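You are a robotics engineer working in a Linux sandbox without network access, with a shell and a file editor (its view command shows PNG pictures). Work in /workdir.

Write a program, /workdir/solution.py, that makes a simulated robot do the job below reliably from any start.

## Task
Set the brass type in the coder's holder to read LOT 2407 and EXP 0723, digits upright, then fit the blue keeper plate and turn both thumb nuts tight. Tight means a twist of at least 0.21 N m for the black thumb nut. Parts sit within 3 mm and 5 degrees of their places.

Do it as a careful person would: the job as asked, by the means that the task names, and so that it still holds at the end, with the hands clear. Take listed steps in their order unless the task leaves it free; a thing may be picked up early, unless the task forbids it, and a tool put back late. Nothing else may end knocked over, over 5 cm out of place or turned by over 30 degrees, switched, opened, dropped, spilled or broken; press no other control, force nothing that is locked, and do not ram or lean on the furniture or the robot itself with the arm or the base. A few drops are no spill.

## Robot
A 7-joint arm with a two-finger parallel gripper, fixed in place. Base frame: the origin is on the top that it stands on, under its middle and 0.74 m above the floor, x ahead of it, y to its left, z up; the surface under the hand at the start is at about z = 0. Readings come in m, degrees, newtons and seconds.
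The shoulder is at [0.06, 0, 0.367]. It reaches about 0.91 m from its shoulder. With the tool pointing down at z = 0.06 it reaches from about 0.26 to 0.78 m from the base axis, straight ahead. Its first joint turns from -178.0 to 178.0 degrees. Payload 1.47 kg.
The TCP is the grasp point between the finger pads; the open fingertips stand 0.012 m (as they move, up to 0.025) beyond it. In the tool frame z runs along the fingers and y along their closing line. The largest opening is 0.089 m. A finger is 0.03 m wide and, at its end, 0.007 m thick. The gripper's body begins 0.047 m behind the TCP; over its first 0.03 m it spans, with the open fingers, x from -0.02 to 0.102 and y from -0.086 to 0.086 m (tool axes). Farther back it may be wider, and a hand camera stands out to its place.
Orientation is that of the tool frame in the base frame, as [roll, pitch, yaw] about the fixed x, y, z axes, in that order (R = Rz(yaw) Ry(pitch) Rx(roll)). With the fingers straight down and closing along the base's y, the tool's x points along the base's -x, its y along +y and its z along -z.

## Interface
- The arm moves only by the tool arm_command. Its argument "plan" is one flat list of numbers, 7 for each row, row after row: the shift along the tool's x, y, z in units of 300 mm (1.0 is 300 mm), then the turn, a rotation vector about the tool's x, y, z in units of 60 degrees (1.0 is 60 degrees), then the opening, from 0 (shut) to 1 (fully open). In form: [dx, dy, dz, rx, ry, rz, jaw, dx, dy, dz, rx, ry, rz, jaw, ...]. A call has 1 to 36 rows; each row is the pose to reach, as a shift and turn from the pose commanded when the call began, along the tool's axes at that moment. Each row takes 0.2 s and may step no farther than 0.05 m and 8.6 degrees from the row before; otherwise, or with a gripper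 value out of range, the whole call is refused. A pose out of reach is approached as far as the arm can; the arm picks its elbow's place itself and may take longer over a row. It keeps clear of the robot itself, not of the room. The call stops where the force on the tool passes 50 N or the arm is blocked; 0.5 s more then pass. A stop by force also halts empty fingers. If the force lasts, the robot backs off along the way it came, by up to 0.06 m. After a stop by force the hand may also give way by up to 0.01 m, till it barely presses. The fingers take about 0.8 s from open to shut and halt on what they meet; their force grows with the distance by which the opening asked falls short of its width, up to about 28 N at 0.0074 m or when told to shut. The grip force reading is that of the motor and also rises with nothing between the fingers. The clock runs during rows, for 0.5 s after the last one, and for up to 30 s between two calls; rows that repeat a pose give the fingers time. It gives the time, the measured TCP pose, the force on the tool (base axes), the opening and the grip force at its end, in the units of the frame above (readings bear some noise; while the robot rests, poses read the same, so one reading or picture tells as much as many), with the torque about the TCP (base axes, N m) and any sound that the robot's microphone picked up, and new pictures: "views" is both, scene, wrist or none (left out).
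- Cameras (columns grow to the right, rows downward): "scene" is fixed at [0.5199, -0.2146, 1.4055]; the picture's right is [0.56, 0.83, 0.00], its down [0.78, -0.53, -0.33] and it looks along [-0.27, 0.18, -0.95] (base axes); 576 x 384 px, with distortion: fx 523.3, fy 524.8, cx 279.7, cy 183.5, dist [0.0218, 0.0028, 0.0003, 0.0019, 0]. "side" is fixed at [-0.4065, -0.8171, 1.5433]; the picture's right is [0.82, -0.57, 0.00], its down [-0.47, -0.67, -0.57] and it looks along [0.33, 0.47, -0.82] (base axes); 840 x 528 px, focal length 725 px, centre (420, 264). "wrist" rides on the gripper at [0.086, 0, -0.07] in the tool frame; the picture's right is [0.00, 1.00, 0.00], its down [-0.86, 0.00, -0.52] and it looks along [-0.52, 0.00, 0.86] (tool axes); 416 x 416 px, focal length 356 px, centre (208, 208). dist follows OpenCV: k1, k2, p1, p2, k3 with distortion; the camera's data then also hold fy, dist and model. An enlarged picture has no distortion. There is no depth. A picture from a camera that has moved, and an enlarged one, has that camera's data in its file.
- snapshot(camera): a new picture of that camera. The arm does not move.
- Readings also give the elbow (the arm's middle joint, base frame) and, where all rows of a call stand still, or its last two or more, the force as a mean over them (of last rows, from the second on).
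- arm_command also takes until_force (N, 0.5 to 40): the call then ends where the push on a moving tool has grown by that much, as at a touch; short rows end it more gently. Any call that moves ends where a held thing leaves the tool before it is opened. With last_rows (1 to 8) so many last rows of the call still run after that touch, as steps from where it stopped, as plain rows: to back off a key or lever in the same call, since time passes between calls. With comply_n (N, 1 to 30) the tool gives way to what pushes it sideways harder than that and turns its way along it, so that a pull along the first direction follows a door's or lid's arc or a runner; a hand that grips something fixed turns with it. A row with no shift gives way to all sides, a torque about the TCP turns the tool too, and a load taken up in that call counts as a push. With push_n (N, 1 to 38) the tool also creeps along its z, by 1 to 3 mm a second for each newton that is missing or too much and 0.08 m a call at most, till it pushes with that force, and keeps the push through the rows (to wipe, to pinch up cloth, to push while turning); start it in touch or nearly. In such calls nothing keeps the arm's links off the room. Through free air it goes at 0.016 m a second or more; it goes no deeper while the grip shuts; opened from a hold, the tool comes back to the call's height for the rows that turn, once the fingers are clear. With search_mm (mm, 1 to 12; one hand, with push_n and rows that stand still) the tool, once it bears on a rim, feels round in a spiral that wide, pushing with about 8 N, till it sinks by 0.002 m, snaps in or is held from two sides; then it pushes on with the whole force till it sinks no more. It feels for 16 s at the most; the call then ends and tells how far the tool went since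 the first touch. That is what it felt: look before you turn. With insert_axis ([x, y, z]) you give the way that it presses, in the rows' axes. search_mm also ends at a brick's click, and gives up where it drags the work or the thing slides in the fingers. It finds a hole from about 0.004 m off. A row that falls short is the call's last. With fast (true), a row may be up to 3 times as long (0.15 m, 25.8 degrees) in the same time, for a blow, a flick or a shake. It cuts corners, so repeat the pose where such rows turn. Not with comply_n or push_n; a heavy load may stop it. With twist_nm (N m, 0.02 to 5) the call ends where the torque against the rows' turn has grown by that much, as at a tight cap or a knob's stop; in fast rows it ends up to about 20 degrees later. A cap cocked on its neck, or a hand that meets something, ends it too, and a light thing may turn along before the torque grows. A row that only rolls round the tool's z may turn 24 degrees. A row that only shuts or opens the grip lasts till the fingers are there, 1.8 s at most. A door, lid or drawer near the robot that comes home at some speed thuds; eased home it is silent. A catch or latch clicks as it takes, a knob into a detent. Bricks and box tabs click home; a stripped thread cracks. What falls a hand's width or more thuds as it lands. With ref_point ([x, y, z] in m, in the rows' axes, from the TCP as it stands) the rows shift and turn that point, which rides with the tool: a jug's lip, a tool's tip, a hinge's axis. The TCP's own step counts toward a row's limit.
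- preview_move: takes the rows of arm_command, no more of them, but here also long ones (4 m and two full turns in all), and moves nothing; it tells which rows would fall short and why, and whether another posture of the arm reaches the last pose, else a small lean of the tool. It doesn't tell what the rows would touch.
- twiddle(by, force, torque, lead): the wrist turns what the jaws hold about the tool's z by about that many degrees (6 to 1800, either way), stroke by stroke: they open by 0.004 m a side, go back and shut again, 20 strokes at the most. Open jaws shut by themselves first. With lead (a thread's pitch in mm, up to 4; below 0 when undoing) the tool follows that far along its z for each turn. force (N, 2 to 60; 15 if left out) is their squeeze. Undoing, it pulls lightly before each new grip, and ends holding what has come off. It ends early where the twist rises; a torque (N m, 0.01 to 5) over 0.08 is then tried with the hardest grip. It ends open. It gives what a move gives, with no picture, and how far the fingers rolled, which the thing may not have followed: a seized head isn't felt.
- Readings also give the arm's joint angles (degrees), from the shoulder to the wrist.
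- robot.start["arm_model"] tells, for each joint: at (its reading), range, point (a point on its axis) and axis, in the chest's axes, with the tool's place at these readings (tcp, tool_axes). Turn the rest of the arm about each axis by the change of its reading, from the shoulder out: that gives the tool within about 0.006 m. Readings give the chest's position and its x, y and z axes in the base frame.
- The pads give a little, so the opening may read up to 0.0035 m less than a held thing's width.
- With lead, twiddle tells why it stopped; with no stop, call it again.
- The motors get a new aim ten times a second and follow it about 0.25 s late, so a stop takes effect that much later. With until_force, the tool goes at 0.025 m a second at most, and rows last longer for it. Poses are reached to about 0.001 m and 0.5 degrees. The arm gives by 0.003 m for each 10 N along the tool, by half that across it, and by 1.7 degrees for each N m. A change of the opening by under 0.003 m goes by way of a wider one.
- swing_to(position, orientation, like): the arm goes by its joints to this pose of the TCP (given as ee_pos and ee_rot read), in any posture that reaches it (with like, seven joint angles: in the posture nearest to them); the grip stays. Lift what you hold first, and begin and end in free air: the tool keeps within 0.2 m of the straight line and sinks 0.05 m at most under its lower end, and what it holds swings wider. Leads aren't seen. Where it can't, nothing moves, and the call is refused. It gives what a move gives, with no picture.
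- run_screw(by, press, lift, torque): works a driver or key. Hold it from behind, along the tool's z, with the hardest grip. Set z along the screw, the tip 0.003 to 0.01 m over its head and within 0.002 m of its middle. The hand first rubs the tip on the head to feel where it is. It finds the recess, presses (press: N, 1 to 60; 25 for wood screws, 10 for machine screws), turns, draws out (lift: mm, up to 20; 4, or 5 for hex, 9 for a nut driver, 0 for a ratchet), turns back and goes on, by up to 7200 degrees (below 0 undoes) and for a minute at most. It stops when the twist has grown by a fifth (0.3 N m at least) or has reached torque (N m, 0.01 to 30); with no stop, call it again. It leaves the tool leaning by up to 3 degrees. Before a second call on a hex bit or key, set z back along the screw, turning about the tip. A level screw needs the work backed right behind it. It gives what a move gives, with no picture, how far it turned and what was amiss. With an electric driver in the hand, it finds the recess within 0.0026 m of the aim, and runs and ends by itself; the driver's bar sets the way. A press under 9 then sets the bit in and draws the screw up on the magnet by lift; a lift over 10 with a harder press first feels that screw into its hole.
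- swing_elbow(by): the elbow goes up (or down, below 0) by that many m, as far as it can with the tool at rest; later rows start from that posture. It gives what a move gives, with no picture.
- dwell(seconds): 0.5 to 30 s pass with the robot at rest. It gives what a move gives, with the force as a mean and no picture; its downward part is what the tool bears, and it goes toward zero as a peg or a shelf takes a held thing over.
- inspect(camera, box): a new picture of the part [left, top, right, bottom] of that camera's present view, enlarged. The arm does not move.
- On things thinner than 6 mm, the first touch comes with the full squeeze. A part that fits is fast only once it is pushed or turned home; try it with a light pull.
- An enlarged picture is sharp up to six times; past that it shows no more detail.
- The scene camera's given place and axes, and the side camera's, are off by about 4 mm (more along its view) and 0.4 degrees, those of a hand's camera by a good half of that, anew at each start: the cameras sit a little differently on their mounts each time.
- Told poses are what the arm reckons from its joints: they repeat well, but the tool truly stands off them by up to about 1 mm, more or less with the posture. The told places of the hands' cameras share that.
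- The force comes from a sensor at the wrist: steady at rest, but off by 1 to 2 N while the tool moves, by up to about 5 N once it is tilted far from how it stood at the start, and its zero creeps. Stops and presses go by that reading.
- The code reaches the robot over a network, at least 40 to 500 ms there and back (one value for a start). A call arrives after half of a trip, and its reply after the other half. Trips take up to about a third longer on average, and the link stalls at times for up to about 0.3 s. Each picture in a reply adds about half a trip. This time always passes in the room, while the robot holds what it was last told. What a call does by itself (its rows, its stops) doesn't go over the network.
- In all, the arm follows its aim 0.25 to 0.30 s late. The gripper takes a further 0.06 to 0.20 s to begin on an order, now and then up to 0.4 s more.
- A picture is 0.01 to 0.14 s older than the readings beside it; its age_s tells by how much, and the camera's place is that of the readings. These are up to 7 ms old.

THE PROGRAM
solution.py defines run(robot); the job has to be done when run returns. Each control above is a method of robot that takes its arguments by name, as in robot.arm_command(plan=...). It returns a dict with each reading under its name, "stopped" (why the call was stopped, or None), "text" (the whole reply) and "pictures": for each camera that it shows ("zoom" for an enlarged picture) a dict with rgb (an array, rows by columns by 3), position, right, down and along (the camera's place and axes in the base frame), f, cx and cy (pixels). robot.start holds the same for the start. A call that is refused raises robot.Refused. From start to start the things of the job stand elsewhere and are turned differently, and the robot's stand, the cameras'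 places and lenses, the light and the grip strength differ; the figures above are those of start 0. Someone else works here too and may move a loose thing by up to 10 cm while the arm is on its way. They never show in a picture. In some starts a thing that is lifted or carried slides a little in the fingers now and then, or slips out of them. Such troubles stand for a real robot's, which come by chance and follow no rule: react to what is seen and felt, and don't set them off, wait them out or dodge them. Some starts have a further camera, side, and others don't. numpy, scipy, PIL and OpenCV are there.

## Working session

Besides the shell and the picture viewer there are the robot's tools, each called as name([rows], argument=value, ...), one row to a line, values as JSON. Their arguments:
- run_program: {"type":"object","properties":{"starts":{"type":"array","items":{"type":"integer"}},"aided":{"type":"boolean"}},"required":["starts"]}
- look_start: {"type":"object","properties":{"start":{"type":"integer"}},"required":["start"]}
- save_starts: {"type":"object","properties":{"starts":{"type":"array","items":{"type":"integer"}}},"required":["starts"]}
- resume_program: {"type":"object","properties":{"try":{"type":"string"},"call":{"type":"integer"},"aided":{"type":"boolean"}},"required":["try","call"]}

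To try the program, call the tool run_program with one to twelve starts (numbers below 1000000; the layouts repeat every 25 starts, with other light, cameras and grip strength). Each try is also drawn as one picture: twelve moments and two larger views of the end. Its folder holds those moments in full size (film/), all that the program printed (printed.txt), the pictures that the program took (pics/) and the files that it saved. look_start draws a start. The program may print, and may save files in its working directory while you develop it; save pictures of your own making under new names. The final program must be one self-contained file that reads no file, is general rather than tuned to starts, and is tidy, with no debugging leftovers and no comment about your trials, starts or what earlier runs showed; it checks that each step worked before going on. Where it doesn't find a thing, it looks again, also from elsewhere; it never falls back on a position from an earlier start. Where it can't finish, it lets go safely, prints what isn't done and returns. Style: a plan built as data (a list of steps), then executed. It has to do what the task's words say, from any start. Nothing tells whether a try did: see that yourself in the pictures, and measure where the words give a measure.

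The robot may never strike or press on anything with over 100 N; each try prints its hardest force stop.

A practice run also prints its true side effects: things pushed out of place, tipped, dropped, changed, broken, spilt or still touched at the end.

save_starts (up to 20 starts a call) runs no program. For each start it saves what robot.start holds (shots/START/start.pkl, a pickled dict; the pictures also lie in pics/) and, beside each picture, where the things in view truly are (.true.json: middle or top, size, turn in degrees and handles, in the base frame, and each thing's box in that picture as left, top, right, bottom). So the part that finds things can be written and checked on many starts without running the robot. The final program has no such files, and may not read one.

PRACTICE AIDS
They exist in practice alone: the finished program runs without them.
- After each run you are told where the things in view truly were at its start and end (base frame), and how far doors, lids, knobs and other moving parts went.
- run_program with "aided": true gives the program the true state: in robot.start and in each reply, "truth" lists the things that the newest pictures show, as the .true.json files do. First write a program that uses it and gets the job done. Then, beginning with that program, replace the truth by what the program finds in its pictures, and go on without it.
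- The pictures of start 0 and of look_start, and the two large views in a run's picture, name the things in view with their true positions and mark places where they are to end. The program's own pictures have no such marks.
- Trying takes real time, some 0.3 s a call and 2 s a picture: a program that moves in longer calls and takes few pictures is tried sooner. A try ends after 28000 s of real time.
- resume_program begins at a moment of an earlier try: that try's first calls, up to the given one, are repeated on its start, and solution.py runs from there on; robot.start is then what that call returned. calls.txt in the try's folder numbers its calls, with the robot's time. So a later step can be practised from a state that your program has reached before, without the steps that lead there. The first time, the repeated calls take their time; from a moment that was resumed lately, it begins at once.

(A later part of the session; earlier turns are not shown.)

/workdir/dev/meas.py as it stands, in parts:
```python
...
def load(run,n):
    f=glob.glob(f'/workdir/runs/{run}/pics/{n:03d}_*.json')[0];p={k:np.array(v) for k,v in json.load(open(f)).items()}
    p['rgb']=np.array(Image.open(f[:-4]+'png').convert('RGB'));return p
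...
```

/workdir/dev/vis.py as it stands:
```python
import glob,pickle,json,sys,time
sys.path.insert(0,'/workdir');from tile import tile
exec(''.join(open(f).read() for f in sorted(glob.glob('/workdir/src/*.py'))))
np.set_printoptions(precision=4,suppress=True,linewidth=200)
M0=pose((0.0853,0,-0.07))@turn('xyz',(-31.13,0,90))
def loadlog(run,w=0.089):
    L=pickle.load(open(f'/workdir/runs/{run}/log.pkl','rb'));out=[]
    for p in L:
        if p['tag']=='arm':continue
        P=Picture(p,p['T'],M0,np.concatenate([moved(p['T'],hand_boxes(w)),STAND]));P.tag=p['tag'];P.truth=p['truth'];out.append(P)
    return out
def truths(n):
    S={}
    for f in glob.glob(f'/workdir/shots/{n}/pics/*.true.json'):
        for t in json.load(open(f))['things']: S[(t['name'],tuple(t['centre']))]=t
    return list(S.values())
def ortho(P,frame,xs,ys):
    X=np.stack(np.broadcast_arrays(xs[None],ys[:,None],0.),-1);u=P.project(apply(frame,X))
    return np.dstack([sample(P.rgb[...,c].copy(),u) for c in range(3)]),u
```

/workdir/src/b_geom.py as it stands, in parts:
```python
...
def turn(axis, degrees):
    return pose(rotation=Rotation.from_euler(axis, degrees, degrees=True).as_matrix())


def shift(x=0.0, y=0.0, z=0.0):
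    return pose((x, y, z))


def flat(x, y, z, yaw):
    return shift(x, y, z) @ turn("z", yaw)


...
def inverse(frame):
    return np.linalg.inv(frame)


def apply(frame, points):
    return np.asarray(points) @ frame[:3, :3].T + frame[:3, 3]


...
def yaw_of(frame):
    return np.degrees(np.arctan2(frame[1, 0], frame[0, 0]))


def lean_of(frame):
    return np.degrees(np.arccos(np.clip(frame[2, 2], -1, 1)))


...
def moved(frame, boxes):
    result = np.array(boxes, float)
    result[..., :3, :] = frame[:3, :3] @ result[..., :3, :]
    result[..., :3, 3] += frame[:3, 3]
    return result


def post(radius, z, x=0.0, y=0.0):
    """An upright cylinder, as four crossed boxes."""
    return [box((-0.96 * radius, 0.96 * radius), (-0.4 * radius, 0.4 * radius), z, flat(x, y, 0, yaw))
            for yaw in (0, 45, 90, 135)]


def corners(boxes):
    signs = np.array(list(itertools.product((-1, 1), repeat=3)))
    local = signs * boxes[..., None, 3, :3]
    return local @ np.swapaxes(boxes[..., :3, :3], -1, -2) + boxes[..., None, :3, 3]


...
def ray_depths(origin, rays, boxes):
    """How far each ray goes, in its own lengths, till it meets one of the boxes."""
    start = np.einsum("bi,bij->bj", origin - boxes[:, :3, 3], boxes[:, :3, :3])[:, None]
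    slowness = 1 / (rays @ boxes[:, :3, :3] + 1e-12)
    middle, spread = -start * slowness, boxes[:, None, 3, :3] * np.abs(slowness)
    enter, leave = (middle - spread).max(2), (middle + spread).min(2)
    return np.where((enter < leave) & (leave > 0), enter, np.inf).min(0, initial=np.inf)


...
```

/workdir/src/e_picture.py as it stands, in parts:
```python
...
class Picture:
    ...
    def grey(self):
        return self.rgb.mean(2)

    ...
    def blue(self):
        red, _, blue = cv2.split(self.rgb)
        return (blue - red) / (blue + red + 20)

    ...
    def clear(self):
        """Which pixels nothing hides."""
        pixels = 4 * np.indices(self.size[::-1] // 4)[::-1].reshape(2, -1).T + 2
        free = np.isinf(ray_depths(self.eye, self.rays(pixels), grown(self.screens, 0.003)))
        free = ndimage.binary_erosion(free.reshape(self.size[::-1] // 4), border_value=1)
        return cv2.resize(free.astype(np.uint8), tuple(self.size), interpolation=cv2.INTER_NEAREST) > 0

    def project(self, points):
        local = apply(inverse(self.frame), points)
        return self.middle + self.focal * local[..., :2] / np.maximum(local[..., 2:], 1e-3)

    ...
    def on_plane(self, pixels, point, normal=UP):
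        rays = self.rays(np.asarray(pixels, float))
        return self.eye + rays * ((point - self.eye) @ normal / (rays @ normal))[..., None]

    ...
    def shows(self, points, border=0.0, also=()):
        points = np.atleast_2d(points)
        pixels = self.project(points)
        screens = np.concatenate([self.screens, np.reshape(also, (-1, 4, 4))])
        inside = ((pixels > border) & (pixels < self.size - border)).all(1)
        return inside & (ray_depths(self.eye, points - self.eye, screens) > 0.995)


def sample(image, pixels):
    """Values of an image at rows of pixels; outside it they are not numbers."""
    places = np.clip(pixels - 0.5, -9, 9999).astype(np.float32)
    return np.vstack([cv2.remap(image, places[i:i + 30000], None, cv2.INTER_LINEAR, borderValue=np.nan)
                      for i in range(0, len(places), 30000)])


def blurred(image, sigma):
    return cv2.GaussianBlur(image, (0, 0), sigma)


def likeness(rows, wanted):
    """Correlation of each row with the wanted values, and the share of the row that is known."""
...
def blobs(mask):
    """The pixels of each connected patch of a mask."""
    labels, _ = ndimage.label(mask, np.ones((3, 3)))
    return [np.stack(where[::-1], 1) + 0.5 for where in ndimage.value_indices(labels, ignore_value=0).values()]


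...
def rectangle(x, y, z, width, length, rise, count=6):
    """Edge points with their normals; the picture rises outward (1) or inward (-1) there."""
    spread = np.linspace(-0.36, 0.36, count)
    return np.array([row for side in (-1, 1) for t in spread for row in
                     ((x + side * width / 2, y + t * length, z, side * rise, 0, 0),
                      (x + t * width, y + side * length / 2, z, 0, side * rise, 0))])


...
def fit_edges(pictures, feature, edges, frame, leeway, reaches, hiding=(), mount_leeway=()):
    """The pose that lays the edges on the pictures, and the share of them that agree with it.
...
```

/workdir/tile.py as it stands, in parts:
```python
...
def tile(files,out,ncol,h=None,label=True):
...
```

View /workdir/pics/t.png

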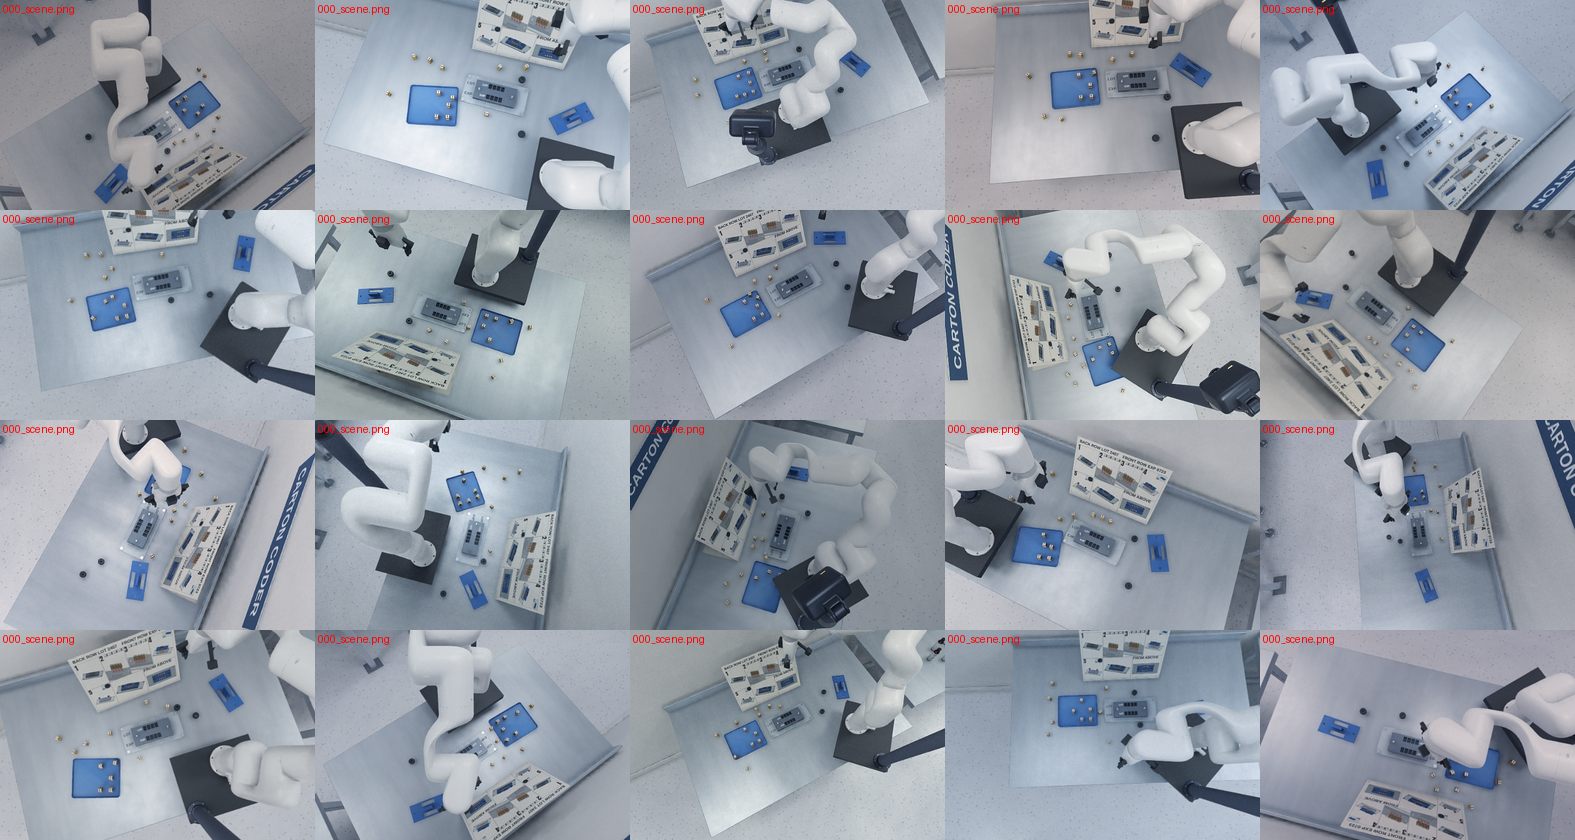

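```bash
cd /workdir && python3 - <<'E'
s=open('dev/vis.py').read()
s=s.replace("    return list(S.values())","""    for f in glob.glob(f'/workdir/runs/007_start{n}/log.pkl'):
        for p in pickle.load(open(f,'rb')):
            for t in p['truth'] or []: S[(t['name'],tuple(t['centre']))]=t
    return list(S.values())""")
open('dev/vis.py','w').write(s)
E
python3 -W ignore - <<'E'
exec(open('/workdir/dev/vis.py').read())
acc=[]
for n in (16,18,3,9,22,5):
    t=[t for t in truths(n) if t['name']=='leaflet'][0]
    F=flat(*t['centre'][:2],0,t['yaw'])@shift(0,-0.0965,0)@turn('x',63)
    A=[]
    for P in loadlog(f'007_start{n}'):
        if P.tag!='wide':continue
        im,u=ortho(P,F,np.arange(-.23,.23,.001),np.arange(.32,-.02,-.001))
        im[~(sample(P.clear.astype('f4'),u)>.5)]=np.nan;A.append(im)
    acc.append(np.nanmean(A,0))
tile([np.nan_to_num(a).astype('u1') for a in acc],'pics/t.png',3,300)
for a in acc:
    b=(a[...,2]-a[...,0])/(a[...,2]+a[...,0]+20);b=np.nan_to_num(b-np.nanmedian(b))
    m=ndimage.binary_closing(b>0.2,iterations=3)
    print([(int(p[:,0].min()-230),int(p[:,0].max()-230),int(320-p[:,1].max()),int(320-p[:,1].min())) for p in blobs(m) if len(p)>100])
E
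```

```text
Traceback (most recent call last):
  File "<stdin>", line 4, in <module>
IndexError: list index out of range
```

```bash
cd /workdir && python3 -W ignore - <<'E'
exec(open('/workdir/dev/vis.py').read())
print([n for n in range(25) if not [t for t in truths(n) if t['name']=='leaflet']])
acc=[]
for n in (16,18,3,9,22,5):
    t=[t for t in truths(n) if t['name']=='leaflet']
    if not t: continue
    t=t[0]
    F=flat(*t['centre'][:2],0,t['yaw'])@shift(0,-0.0965,0)@turn('x',63)
    A=[]
    for P in loadlog(f'007_start{n}'):
        if P.tag!='wide':continue
        im,u=ortho(P,F,np.arange(-.23,.23,.001),np.arange(.32,-.02,-.001))
        im[~(sample(P.clear.astype('f4'),u)>.5)]=np.nan;A.append(im)
    acc.append(np.nanmean(A,0))
tile([np.nan_to_num(a).astype('u1') for a in acc],'pics/t.png',3,300)
for a in acc:
    b=(a[...,2]-a[...,0])/(a[...,2]+a[...,0]+20);b=np.nan_to_num(b-np.nanmedian(b))
    m=ndimage.binary_closing(b>0.2,iterations=3)
    print([(int(p[:,0].min()-230),int(p[:,0].max()-230),int(320-p[:,1].max()),int(320-p[:,1].min())) for p in blobs(m) if len(p)>100])
E
```

```text
[1, 6, 8, 13, 15, 16, 21, 22]
[]
[]
[]
[]
```

```bash
cd /workdir && python3 -W ignore - <<'E'
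exec(open('/workdir/dev/vis.py').read())
P=loadlog('007_start18')[5];print(P.tag,P.clear.mean(),P.eye)
t=[t for t in truths(18) if t['name']=='leaflet'][0];print(t)
F=flat(*t['centre'][:2],0,t['yaw'])@shift(0,-0.0965,0)@turn('x',63)
im,u=ortho(P,F,np.arange(-.23,.23,.001),np.arange(.32,-.02,-.001));print(u.shape,u[100,100],np.isfinite(im).mean())
print(sample(P.grey,np.array([[[100.,100],[-5,3],[0.6,0.6],[415.4,200]]])))
E
```

```text
brass number seven 0.0 [ 0.1894 -0.2254  0.6194]
{'name': 'leaflet', 'centre': [0.491, -0.174, 0.133], 'size': [0.42, 0.193, 0.265], 'yaw': -94.0, 'tilt': 0, 'foot_top_z': [0.0, 0.265], 'box': [106, 171, 255, 321]}
(340, 460, 2) [1254.7924  562.9868] 0.01659846547314578
[[173.          nan 163.4128 162.5   ]]
```

View /workdir/pics/t.png

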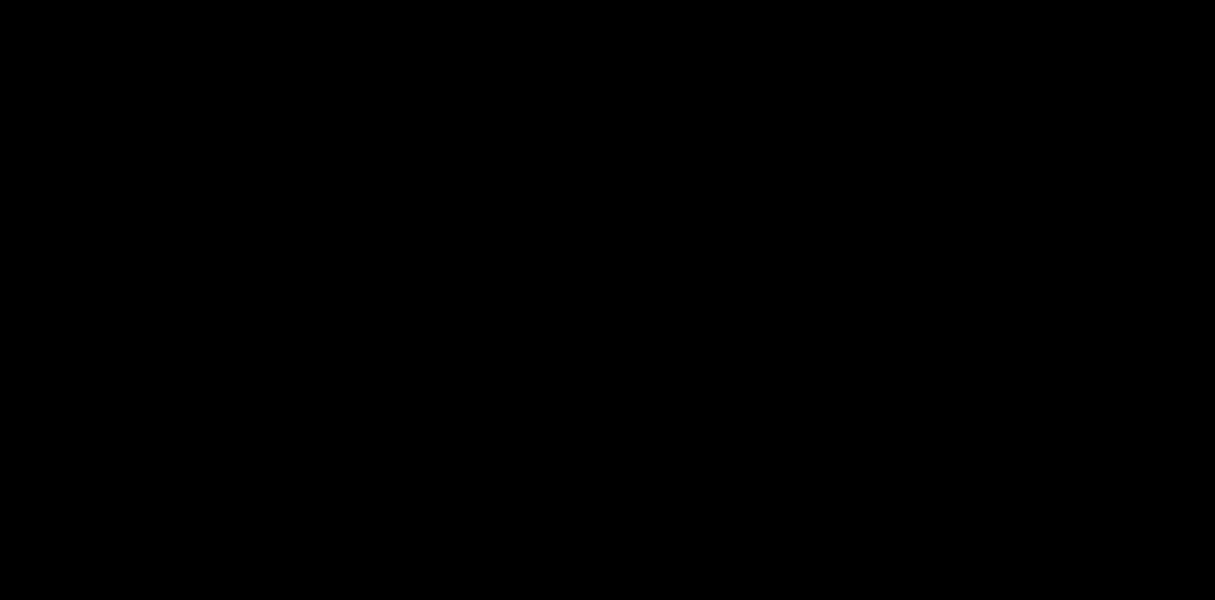

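```bash
cd /workdir && sed -i 's/(enter < leave) & (leave > 0), enter/(enter < leave) \& (enter > 0), enter/' src/b_geom.py && sed -i 's/hand_boxes(w))/hand_boxes(w)[:9])/' dev/vis.py && python3 -W ignore - <<'E'
exec(open('/workdir/dev/vis.py').read())
acc=[]
for n in (18,3,9,5):
    t=[t for t in truths(n) if t['name']=='leaflet'][0]
    F=flat(*t['centre'][:2],0,t['yaw'])@shift(0,-0.0965,0)@turn('x',63)
    A=[]
    for P in loadlog(f'007_start{n}'):
        if P.tag!='wide':continue
        im,u=ortho(P,F,np.arange(-.23,.23,.001),np.arange(.32,-.02,-.001))
        im[~(sample(P.clear.astype('f4'),u)>.5)]=np.nan;A.append(im)
    acc.append(np.nanmean(A,0))
W=[P for P in loadlog('007_start18') if P.tag=='wide']
tile([np.nan_to_num(a).astype('u1') for a in acc]+[(P.rgb*(0.5+0.5*P.clear[...,None])).astype('u1') for P in W[4:6]],'pics/t.png',3,300)
for a in acc:
    b=(a[...,2]-a[...,0])/(a[...,2]+a[...,0]+20);b=np.nan_to_num(b-np.nanmedian(b))
    m=ndimage.binary_closing(b>0.2,iterations=3)
    print([(int(p[:,0].min()-230),int(p[:,0].max()-230),int(320-p[:,1].max()),int(320-p[:,1].min())) for p in blobs(m) if len(p)>100])
E
```

```text
[(169, 191, 260, 271), (120, 172, 198, 223), (-67, 15, 61, 100), (81, 168, 46, 89)]
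[(124, 175, 200, 223), (-65, 18, 65, 105), (84, 171, 50, 92)]
[(176, 196, 258, 267), (125, 177, 196, 218), (-71, 13, 62, 100), (79, 166, 46, 88)]
[(179, 199, 262, 271), (128, 180, 200, 224), (-63, 19, 68, 105), (84, 170, 50, 91)]
```

View /workdir/pics/t.png

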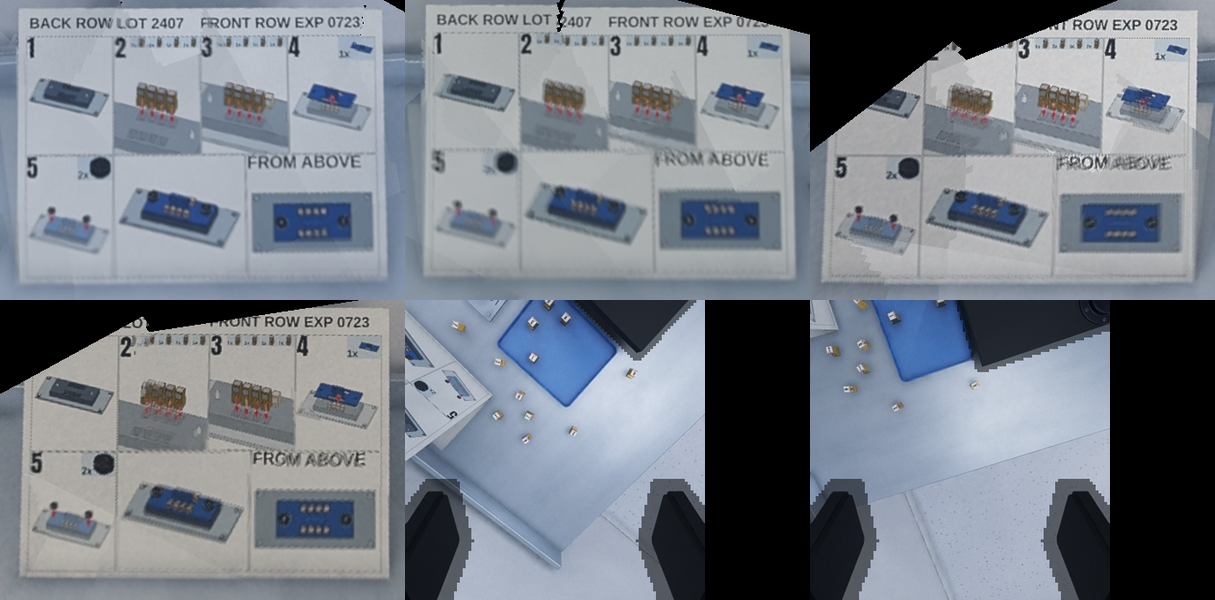

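```bash
cd /workdir && cat > src/f_patterns.py <<'E'

# ------------------------------------------------------------------ finding the large things

Pattern = namedtuple("Pattern", "feature points values anchor yaws")


def pattern(feature, area, ground, patches, anchor, yaws, frame):
    """Points spread evenly over an area, each with the value of the last patch that covers it."""
    count = 610
    spread = np.stack([(np.arange(count) * 377 % count + 0.5) / count, (np.arange(count) + 0.5) / count], 1)
    low, high = np.array(area).T
    points = low + spread * (high - low)
    values = np.full(count, float(ground))
    for x, y, value in patches:
        values[(points[:, 0] > x[0]) & (points[:, 0] < x[1]) & (points[:, 1] > y[0]) & (points[:, 1] < y[1])] = value
    order = np.random.default_rng(0).permutation(count)
    points = apply(frame, np.pad(points, ((0, 0), (0, 1))))
    return Pattern(feature, points[order], values[order], apply(frame, (*anchor, 0)), np.arange(0, yaws, 10))


HOLDER_PATTERN = pattern("grey", ((-0.1, 0.1), (-0.05, 0.05)), 1.0,
                         [((-0.09, 0.09), (-0.042, 0.042), 0.65), ((-0.035, 0.035), (0.0135, 0.0345), 0.15),
                          ((-0.035, 0.035), (-0.0345, -0.0135), 0.15)], (0, ROW_OFFSET), 360, shift(z=BLOCK_TOP))
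PLATE_PATTERN = pattern("blue", ((-0.1, 0.1), (-0.052, 0.052)), 0.0,
                        [((-0.088, 0.088), (-0.04, 0.04), 1.0), ((-0.035, 0.035), (0.0165, 0.0315), 0.3),
                         ((-0.035, 0.035), (-0.0315, -0.0165), 0.3)], (0, 0), 180, shift(z=PLATE_THICKNESS))
TRAY_PATTERN = pattern("blue", ((-0.13, 0.13), (-0.11, 0.11)), 0.0,
                       [((-0.1075, 0.1075), (-0.0875, 0.0875), 1.0)], (0, 0), 180, shift(z=0.012))
LEAFLET_PATTERN = pattern("blue", ((-0.12, 0.205), (0.02, 0.24)), 0.0,
                          [((0.055, 0.195), (0.034, 0.1), 0.25), ((0.081, 0.168), (0.047, 0.089), 1.0),
                           ((-0.064, -0.024), (0.072, 0.101), 0.8), ((-0.024, 0.014), (0.064, 0.094), 0.8),
                           ((0.124, 0.174), (0.2, 0.221), 1.0)], (0.125, 0.068), 360, SHEET)


def dark_mask(picture):
    return (picture.grey < 0.45 * np.median(picture.grey[picture.clear])) & picture.clear


def blue_mask(picture):
    return (picture.blue > np.percentile(picture.blue[picture.clear], 25) + 0.2) & picture.clear


def pattern_scores(picture, image, shape, places, count):
    """How well the pattern matches with its anchor at each place (x, y, yaw)."""
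    x, y, z = (shape.points[:count] - shape.anchor * (1, 1, 0)).T
    cos, sin = np.cos(np.radians(places[:, 2:])), np.sin(np.radians(places[:, 2:]))
    points = np.stack(np.broadcast_arrays(places[:, :1] + cos * x - sin * y, places[:, 1:2] + sin * x + cos * y, z), -1)
    match, share = likeness(sample(image, picture.project(points)), shape.values[:count])
    return np.where(share > 0.55, match * share ** 0.25, -1)


def locate(pictures, shape, level=0.0, plausible=lambda frame: True):
    """The best place of a pattern in the pictures: how well it matches, its pose, and the picture."""
    shape = shape._replace(points=shape.points + level * UP, anchor=shape.anchor + level * UP)
    steps = np.array(list(itertools.product((-1, 0, 1), repeat=3))) * (0.004, 0.004, 3.0)
    best = (-1.0, None, None)
    for picture in pictures:
        mask = dark_mask(picture) if shape.feature == "grey" else blue_mask(picture)
        spots = picture.on_plane(np.argwhere(mask)[:, ::-1] + 0.5, shape.anchor)[:, :2]
        spots = np.unique(np.round(spots[np.linalg.norm(spots, axis=1) < WORK_RADIUS] / 0.01), axis=0) * 0.01
        if not len(spots):
            continue
        feature = getattr(picture, shape.feature)
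        rough, sharp = (np.where(picture.clear, blurred(feature, s), np.nan).astype(np.float32) for s in (2.0, 0.8))
        places = np.column_stack([np.repeat(spots, len(shape.yaws), 0), np.tile(shape.yaws, len(spots))])
        scores = pattern_scores(picture, rough, shape, places, 60)
        places = places[np.argsort(-scores)[:400]]
        for place in places[np.argsort(-pattern_scores(picture, rough, shape, places, None))[:4]]:
            for size in (1, 1, 1, 0.5, 0.5, 0.5, 0.25, 0.25, 0.12):
                scores = pattern_scores(picture, sharp, shape, place + size * steps, None)
                place = place + size * steps[scores.argmax()]
            frame = flat(*place[:2], level, place[2]) @ shift(*-shape.anchor[:2])
            if scores.max() > best[0] and plausible(frame):
                best = (scores.max(), frame, picture)
    return best
E
cat > src/d_things.py <<'E'

# ------------------------------------------------------------------ the things of the job
# Each thing's frame lies in the middle of its underside, with x along the text.

WORK_RADIUS = 1.05
BLOCK_TOP, POCKET_FLOOR, POCKET_PITCH, ROW_OFFSET = 0.030, 0.014, 0.018, 0.024
STUD_OFFSET, STUD_TOP, THREAD_PITCH_MM = 0.072, 0.0445, 1.25
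TYPE_HEIGHT, PLATE_THICKNESS, NUT_HEIGHT = 0.036, 0.006, 0.020
SHEET = turn("x", 63)

SHAPES = {
    "type": [box((-0.007, 0.007), (-0.01, 0.01), (0, 0.016)),
             box((-0.007, 0.007), (-0.007, 0.007), (0.016, TYPE_HEIGHT))],
    "nut": post(0.015, (0.006, NUT_HEIGHT)) + post(0.009, (0, 0.006)),
    "plate": [box((-0.088, 0.088), (-0.04, 0.04), (0, PLATE_THICKNESS)),
              box((-0.024, 0.024), (-0.006, 0.006), (PLATE_THICKNESS, 0.04))],
    "holder": [box((-0.14, 0.14), (-0.065, 0.065), (0, 0.006)), box((-0.09, 0.09), (-0.042, 0.042), (0, BLOCK_TOP))]
    + [box((-0.004, 0.004), (-0.004, 0.004), (0, STUD_TOP), shift(x)) for x in (-STUD_OFFSET, STUD_OFFSET)]
    + [box((-0.006, 0.006), (-0.006, 0.006), (0, 0.012), shift(x, y)) for x in (-0.13, 0.13) for y in (-0.055, 0.055)],
    "tray": [box((-0.108, 0.108), (-0.088, 0.088), (0, 0.004))]
    + [box((-0.108, 0.108), (0.081, 0.088), (0, 0.014), turn("z", yaw)) for yaw in (0, 180)]
    + [box((0.101, 0.108), (-0.088, 0.088), (0, 0.014), turn("z", yaw)) for yaw in (0, 180)],
    "leaflet": [box((-0.213, 0.213), (0, 0.313), (-0.12, 0.002), SHEET)],
    "wall": [box((-2, 2), (0.29, 0.6), (0, 2))],
    "clutter": [box((-0.022, 0.022), (-0.022, 0.022), (0, TYPE_HEIGHT))],
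}


class Thing:
    def __init__(self, kind, frame, digit=None):
        self.kind, self.frame, self.digit = kind, frame, digit
        self.placed = False

    @property
    def boxes(self):
        return moved(self.frame, SHAPES[self.kind])

    @property
    def middle(self):
        return corners(self.boxes).mean((0, 1))
E
python3 -W ignore - <<'E'
exec(open('/workdir/dev/vis.py').read())
for n in (16,18,3,9,22,5):
    W=[P for P in loadlog(f'007_start{n}') if P.tag=='wide'];T=truths(n);R={}
    for name,pat,tn in (('holder',HOLDER_PATTERN,'xx'),('leaflet',LEAFLET_PATTERN,'leaflet'),('tray',TRAY_PATTERN,'tray'),('plate',PLATE_PATTERN,'plate')):
        t0=time.time();s,F,P=locate(W,pat);R[name]=F
        t=[t for t in T if tn in t['name']];e=''
        if t:
            G=flat(*t[0]['centre'][:2],0,t[0]['yaw'])@shift(0,-.0965*(name=='leaflet'));D=inverse(G)@F;e=(D[:2,3]*1e3).round(1),round(yaw_of(D),1)
        D=inverse(R['holder'])@F
        print(n,name,round(s,2),F[:2,3],round(yaw_of(F),1),'rel',D[:2,3],round(yaw_of(D)),'err',e,round(time.time()-t0,1))
        if name=='leaflet':
            for P in W: P.screens=np.concatenate([P.screens,Thing('leaflet',F).boxes]);del P.clear
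E
```

```text
16 holder 0.83 [ 0.5101 -0.1916] -44.8 rel [-0.  0.] 0 err  0.7
16 leaflet 0.79 [ 0.607 -0.02 ] -49.2 rel [-0.052   0.1901] -4 err  0.6
16 tray 0.86 [0.3125 0.012 ] 134.4 rel [-0.2836  0.0055] 179 err (array([-2.5, -1. ]), np.float64(179.4)) 0.5
16 plate 0.92 [ 0.73   -0.4135] 148.3 rel [ 0.3124 -0.0028] -167 err (array([-5.8,  1.7]), np.float64(-179.8)) 0.4
18 holder 0.86 [ 0.224  -0.1992] 90.8 rel [-0.  0.] 0 err  0.6
18 leaflet 0.82 [ 0.3944 -0.1667] -93.8 rel [ 0.0302 -0.1708] 176 err (array([-0.5, -0.4]), np.float64(0.3)) 0.6
18 tray 0.81 [0.227  0.0835] 89.6 rel [ 0.2826 -0.0067] -1 err  0.6
18 plate 0.95 [ 0.0195 -0.3235] 164.1 rel [-0.1216  0.2061] 73 err (array([-0.3, -0.6]), np.float64(0.1)) 0.4
3 holder 0.86 [ 0.278  -0.1525] 90.0 rel [0. 0.] 0 err  0.6
3 leaflet 0.81 [ 0.4675 -0.1396] -88.1 rel [ 0.0129 -0.1895] -178 err (array([2.3, 1.9]), np.float64(-0.1)) 0.6
3 tray 0.85 [0.3185 0.1515] 93.0 rel [ 0.304  -0.0405] 3 err  0.5
3 plate 0.93 [ 0.484  -0.4555] 6.6 rel [-0.303 -0.206] -83 err (array([-0.7,  2.6]), np.float64(179.6)) 0.4
9 holder 0.83 [0.4431 0.0542] 45.5 rel [0. 0.] 0 err  0.6
9 leaflet 0.81 [ 0.5927 -0.0521] -138.5 rel [ 0.0291 -0.1811] 176 err (array([1.1, 0.1]), np.float64(-0.5)) 0.5
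9 tray 0.79 [0.6375 0.273 ] 44.4 rel [0.2923 0.0147] -1 err  0.5
9 plate 0.95 [ 0.33  -0.272] 16.0 rel [-0.3119 -0.1479] -30 err (array([4.4, 0.8]), np.float64(-0.0)) 0.3
22 holder 0.82 [0.273  0.2475] 90.0 rel [0. 0.] 0 err  0.5
22 leaflet 0.8 [0.4585 0.2382] -86.2 rel [-0.0093 -0.1855] -176 err  0.5
22 tray 0.8 [0.194 0.518] 76.6 rel [0.2705 0.079 ] -13 err (array([ 0.9, -3.9]), np.float64(179.6)) 0.5
22 plate 0.94 [ 0.329  -0.1085] 52.9 rel [-0.356 -0.056] -37 err (array([ 0.2, -1.1]), np.float64(179.9)) 0.4
5 holder 0.82 [ 0.2503 -0.2755] -0.4 rel [0. 0.] 0 err  0.6
5 leaflet 0.81 [ 0.2301 -0.4691] 178.9 rel [-0.0189 -0.1937] 179 err (array([2.9, 5.6]), np.float64(-1.1)) 0.4
5 tray 0.83 [ 0.531  -0.2695] 1.9 rel [0.2806 0.0079] 2 err  0.4
5 plate 0.95 [ 0.     -0.3195] 137.9 rel [-0.25   -0.0457] 138 err (array([ 1.7, -0.4]), np.float64(179.9)) 0.3
```

```bash
cd /workdir
python3 -W ignore - <<'E'
exec(open('/workdir/dev/vis.py').read())
L=loadlog('008_start1',0.03)
P=L[0];print(P.focal)
c=blobs(P.red>0.25);c=max(c,key=len);b=P.on_plane(c,UP*.036);m=b.mean(0);print(m,len(c))
F=flat(*m,63)@shift(0,.005,0)
E=rectangle(0,0,0,.0122,.0122,-1,8)
F,q=fit_edges([P],'white',E,F,(.003,.003,.003,1,1,5),(.0006,.0004,.0003));print(F[:3,3],yaw_of(F),lean_of(F),q)
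xs=np.arange(-8,8,.05)*1e-3+.025e-3
im,_=ortho(P,F,xs,-xs)
def cross(v,xs):
    g=np.gradient(ndimage.gaussian_filter1d(v,1.5));from scipy.signal import find_peaks
    return [(round(xs[i]*1e3,2),int(g[i])) for i in find_peaks(abs(g),height=5)[0]]
print('y',cross(im[:,200:220,2].mean(1),-xs));print('x',cross(im[255:265,:,2].mean(0),xs))
ims=[im.astype('u1')]
for n,H in ((18,flat(.224,-.199,0,-90)),(3,flat(.278,-.1525,0,-90)),(5,flat(.25,-.2755,0,180))):
    A=[]
    for P in loadlog(f'007_start{n}'):
        if P.tag!='wide':continue
        im,u=ortho(P,H,np.arange(-.8,.8,.002),np.arange(.6,-.5,-.002))
        im[~(sample(P.clear.astype('f4'),u)>.5)]=np.nan;A.append(im)
    a=np.nan_to_num(np.nanmedian(A,0)).astype('u1');a[::50,::4]=255,0,0;a[::4,::50]=255,0,0;ims.append(a)
tile(ims,'pics/t.png',2,400)
E
```

```text
1225.5
[ 0.4521 -0.2632  0.036 ] 472
[ 0.4473 -0.2618  0.0345] 62.49655034074747 0.16424417427807095 1.0
y [(np.float64(7.08), -18), (np.float64(6.78), 6), (np.float64(6.13), 18), (np.float64(-4.42), -24), (np.float64(-5.62), 22), (np.float64(-6.07), -17), (np.float64(-7.12), 15)]
x [(np.float64(-6.58), -17), (np.float64(-6.18), 14), (np.float64(-4.48), -21), (np.float64(4.37), 18), (np.float64(6.12), -20)]
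```

View /workdir/pics/t.png

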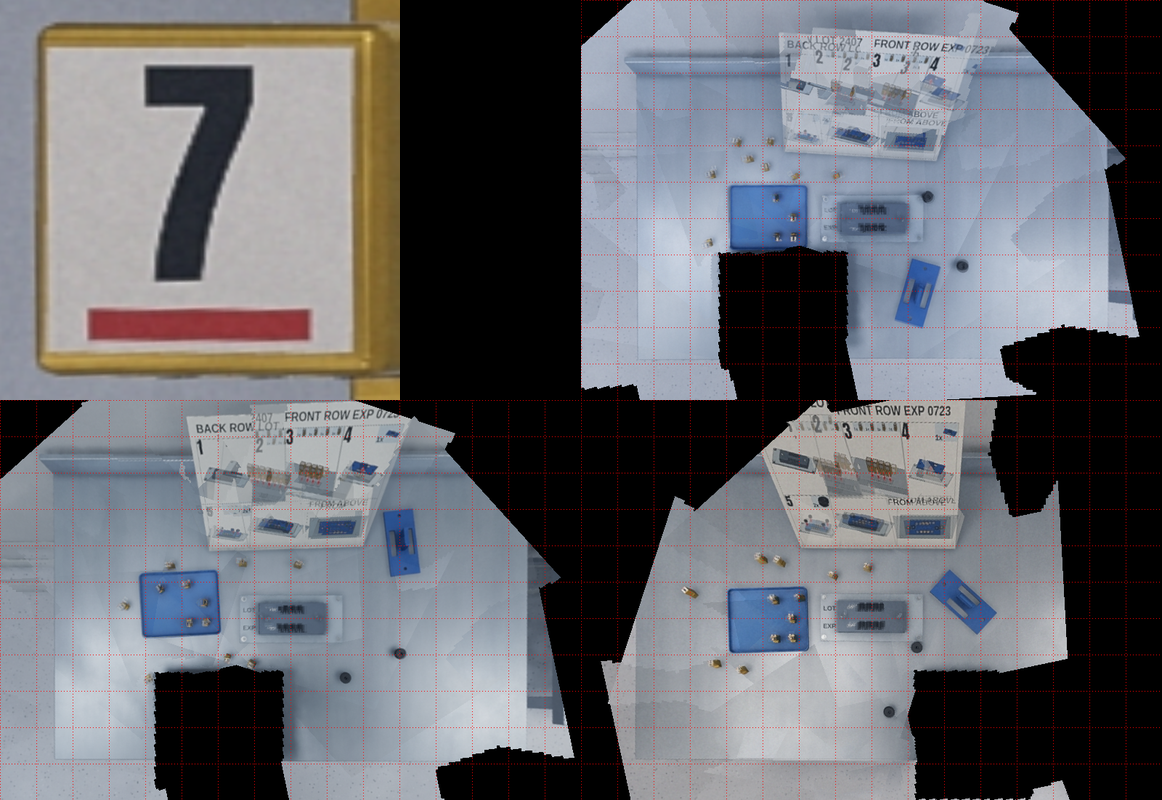

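```bash
cd /workdir
sed -i 's/(0.29, 0.6), (0, 2)/(0.385, 0.7), (0, 2)/' src/d_things.py
python3 -W ignore - <<'E'
exec(open('/workdir/dev/vis.py').read())
E=rectangle(0,0,0,.012,.012,-1,8)
names='zero one two three four five six seven eight'.split();acc={}
xs=(np.arange(9*6)+.5-27)*.0001167;ys=.0056-(np.arange(15*6)+.5)*.0001033
for n in (16,18,3,9,22,5):
    T=[t for t in truths(n) if 'brass' in t['name'] and not t['tilt']]
    for P in loadlog(f'007_start{n}'):
        if 'brass' not in P.tag:continue
        for t in T:
            G=flat(*t['centre'][:2],t['centre'][2]+.018,t['yaw'])
            if not P.shows(G[:3,3],50)[0]:continue
            bars=[P.on_plane(c,G[:3,3]).mean(0) for c in blobs(P.red>.2) if len(c)>20]
            if not bars:continue
            m=min(bars,key=lambda m:np.linalg.norm(m-apply(G,(0,-.005,0))))
            F=flat(*m,t['yaw'])@shift(0,.00494)
            F,q=fit_edges([P],'white',E,F,(.003,.003,.003,1,1,5),(.0007,.0005))
            if q>.9:
                im=ortho(P,F,xs,ys)[0][...,2];acc.setdefault(names.index(t['name'].split()[-1]),[]).append((im-im.min())/(np.percentile(im,90)-im.min()))
print({k:len(v) for k,v in acc.items()})
B={k:cv2.resize(np.median(v,0),(9,15),interpolation=cv2.INTER_AREA) for k,v in acc.items()}
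txt='\n'.join('  '.join(''.join('#' if v<.33 else '+' if v<.67 else '.' for v in B[k][r]) for k in sorted(B)) for r in range(15))
print(txt);open('dev/digits.txt','w').write(txt)
E
```

```text
{2: 9, 4: 4, 7: 7, 0: 7, 3: 6}
.........  .........  .........  .........  .........
..+###+..  ..+###+..  ..####+..  ...####..  .+#####..
..#####..  ..#####..  .+#####..  ...####..  .+#####+.
.+##.##..  .+##.##+.  .+##.##..  ...####..  ....+##..
.+#+.##+.  .+##.##+.  ..+..##..  ..+#+##..  ....+##..
.+#+.##+.  .+#+.##+.  ....+##..  ..##+##..  ....##+..
.+#+.##+.  .....##..  ....##+..  ..#+.##..  ....##...
.+#+.##+.  ....+##..  ....###..  ..#+.##..  ...+##...
.+#+.##+.  ...+##...  .....##..  .+#..##..  ...##+...
.+#+.##+.  ...##+...  .+#+.##+.  .##++##..  ...##....
.+##.##+.  ..+##....  .+#+.##..  .######+.  ..+##....
.+##+##..  ..##+....  .+##+##..  .+#####+.  ..+##....
..#####..  .+#####+.  ..#####..  .....##..  ..##+....
...##+...  .+#####+.  ..+###...  .....##..  ..##+....
.........  .........  .........  .........  .........
```

```bash
cd /workdir && python3 -W ignore - <<'E'
exec(open('/workdir/dev/vis.py').read())
E=rectangle(0,0,0,.012,.012,-1,8)
xs=(np.arange(9*6)+.5-27)*.0001167;ys=.0056-(np.arange(15*6)+.5)*.0001033
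out=[]
for n in (16,18,3,9,22,5):
    T=[t for t in truths(n) if 'brass' in t['name'] and t['name'].split()[-1] in 'zero two three four seven']
    for P in loadlog(f'007_start{n}'):
        if 'brass' not in P.tag:continue
        for c in blobs(P.red>.2):
            if len(c)<20:continue
            b=P.on_plane(c,UP*.04);m=b.mean(0)
            if min(np.linalg.norm(m[:2]-t['centre'][:2]) for t in T)<.018:continue
            v=np.linalg.svd(b-m,full_matrices=False)[2][0];best=(0,)
            for k in (0,180):
                F=flat(*m,np.degrees(np.arctan2(v[1],v[0]))+k)@shift(0,.00494)
                F,q=fit_edges([P],'white',E,F,(.003,.003,.003,1,1,5),(.0007,.0005))
                if q>best[0]:best=(q,F)
            if best[0]>.9:
                im=ortho(P,best[1],xs,ys)[0][...,2];out.append((im-im.min())/(np.percentile(im,90)-im.min()))
pickle.dump(out,open('dev/sp.pkl','wb'));print(len(out))
tile([np.dstack([np.clip(np.nan_to_num(o)*230,0,255).astype('u1')]*3) for o in out],'pics/t.png',20,90)
E
```

```text
2
```

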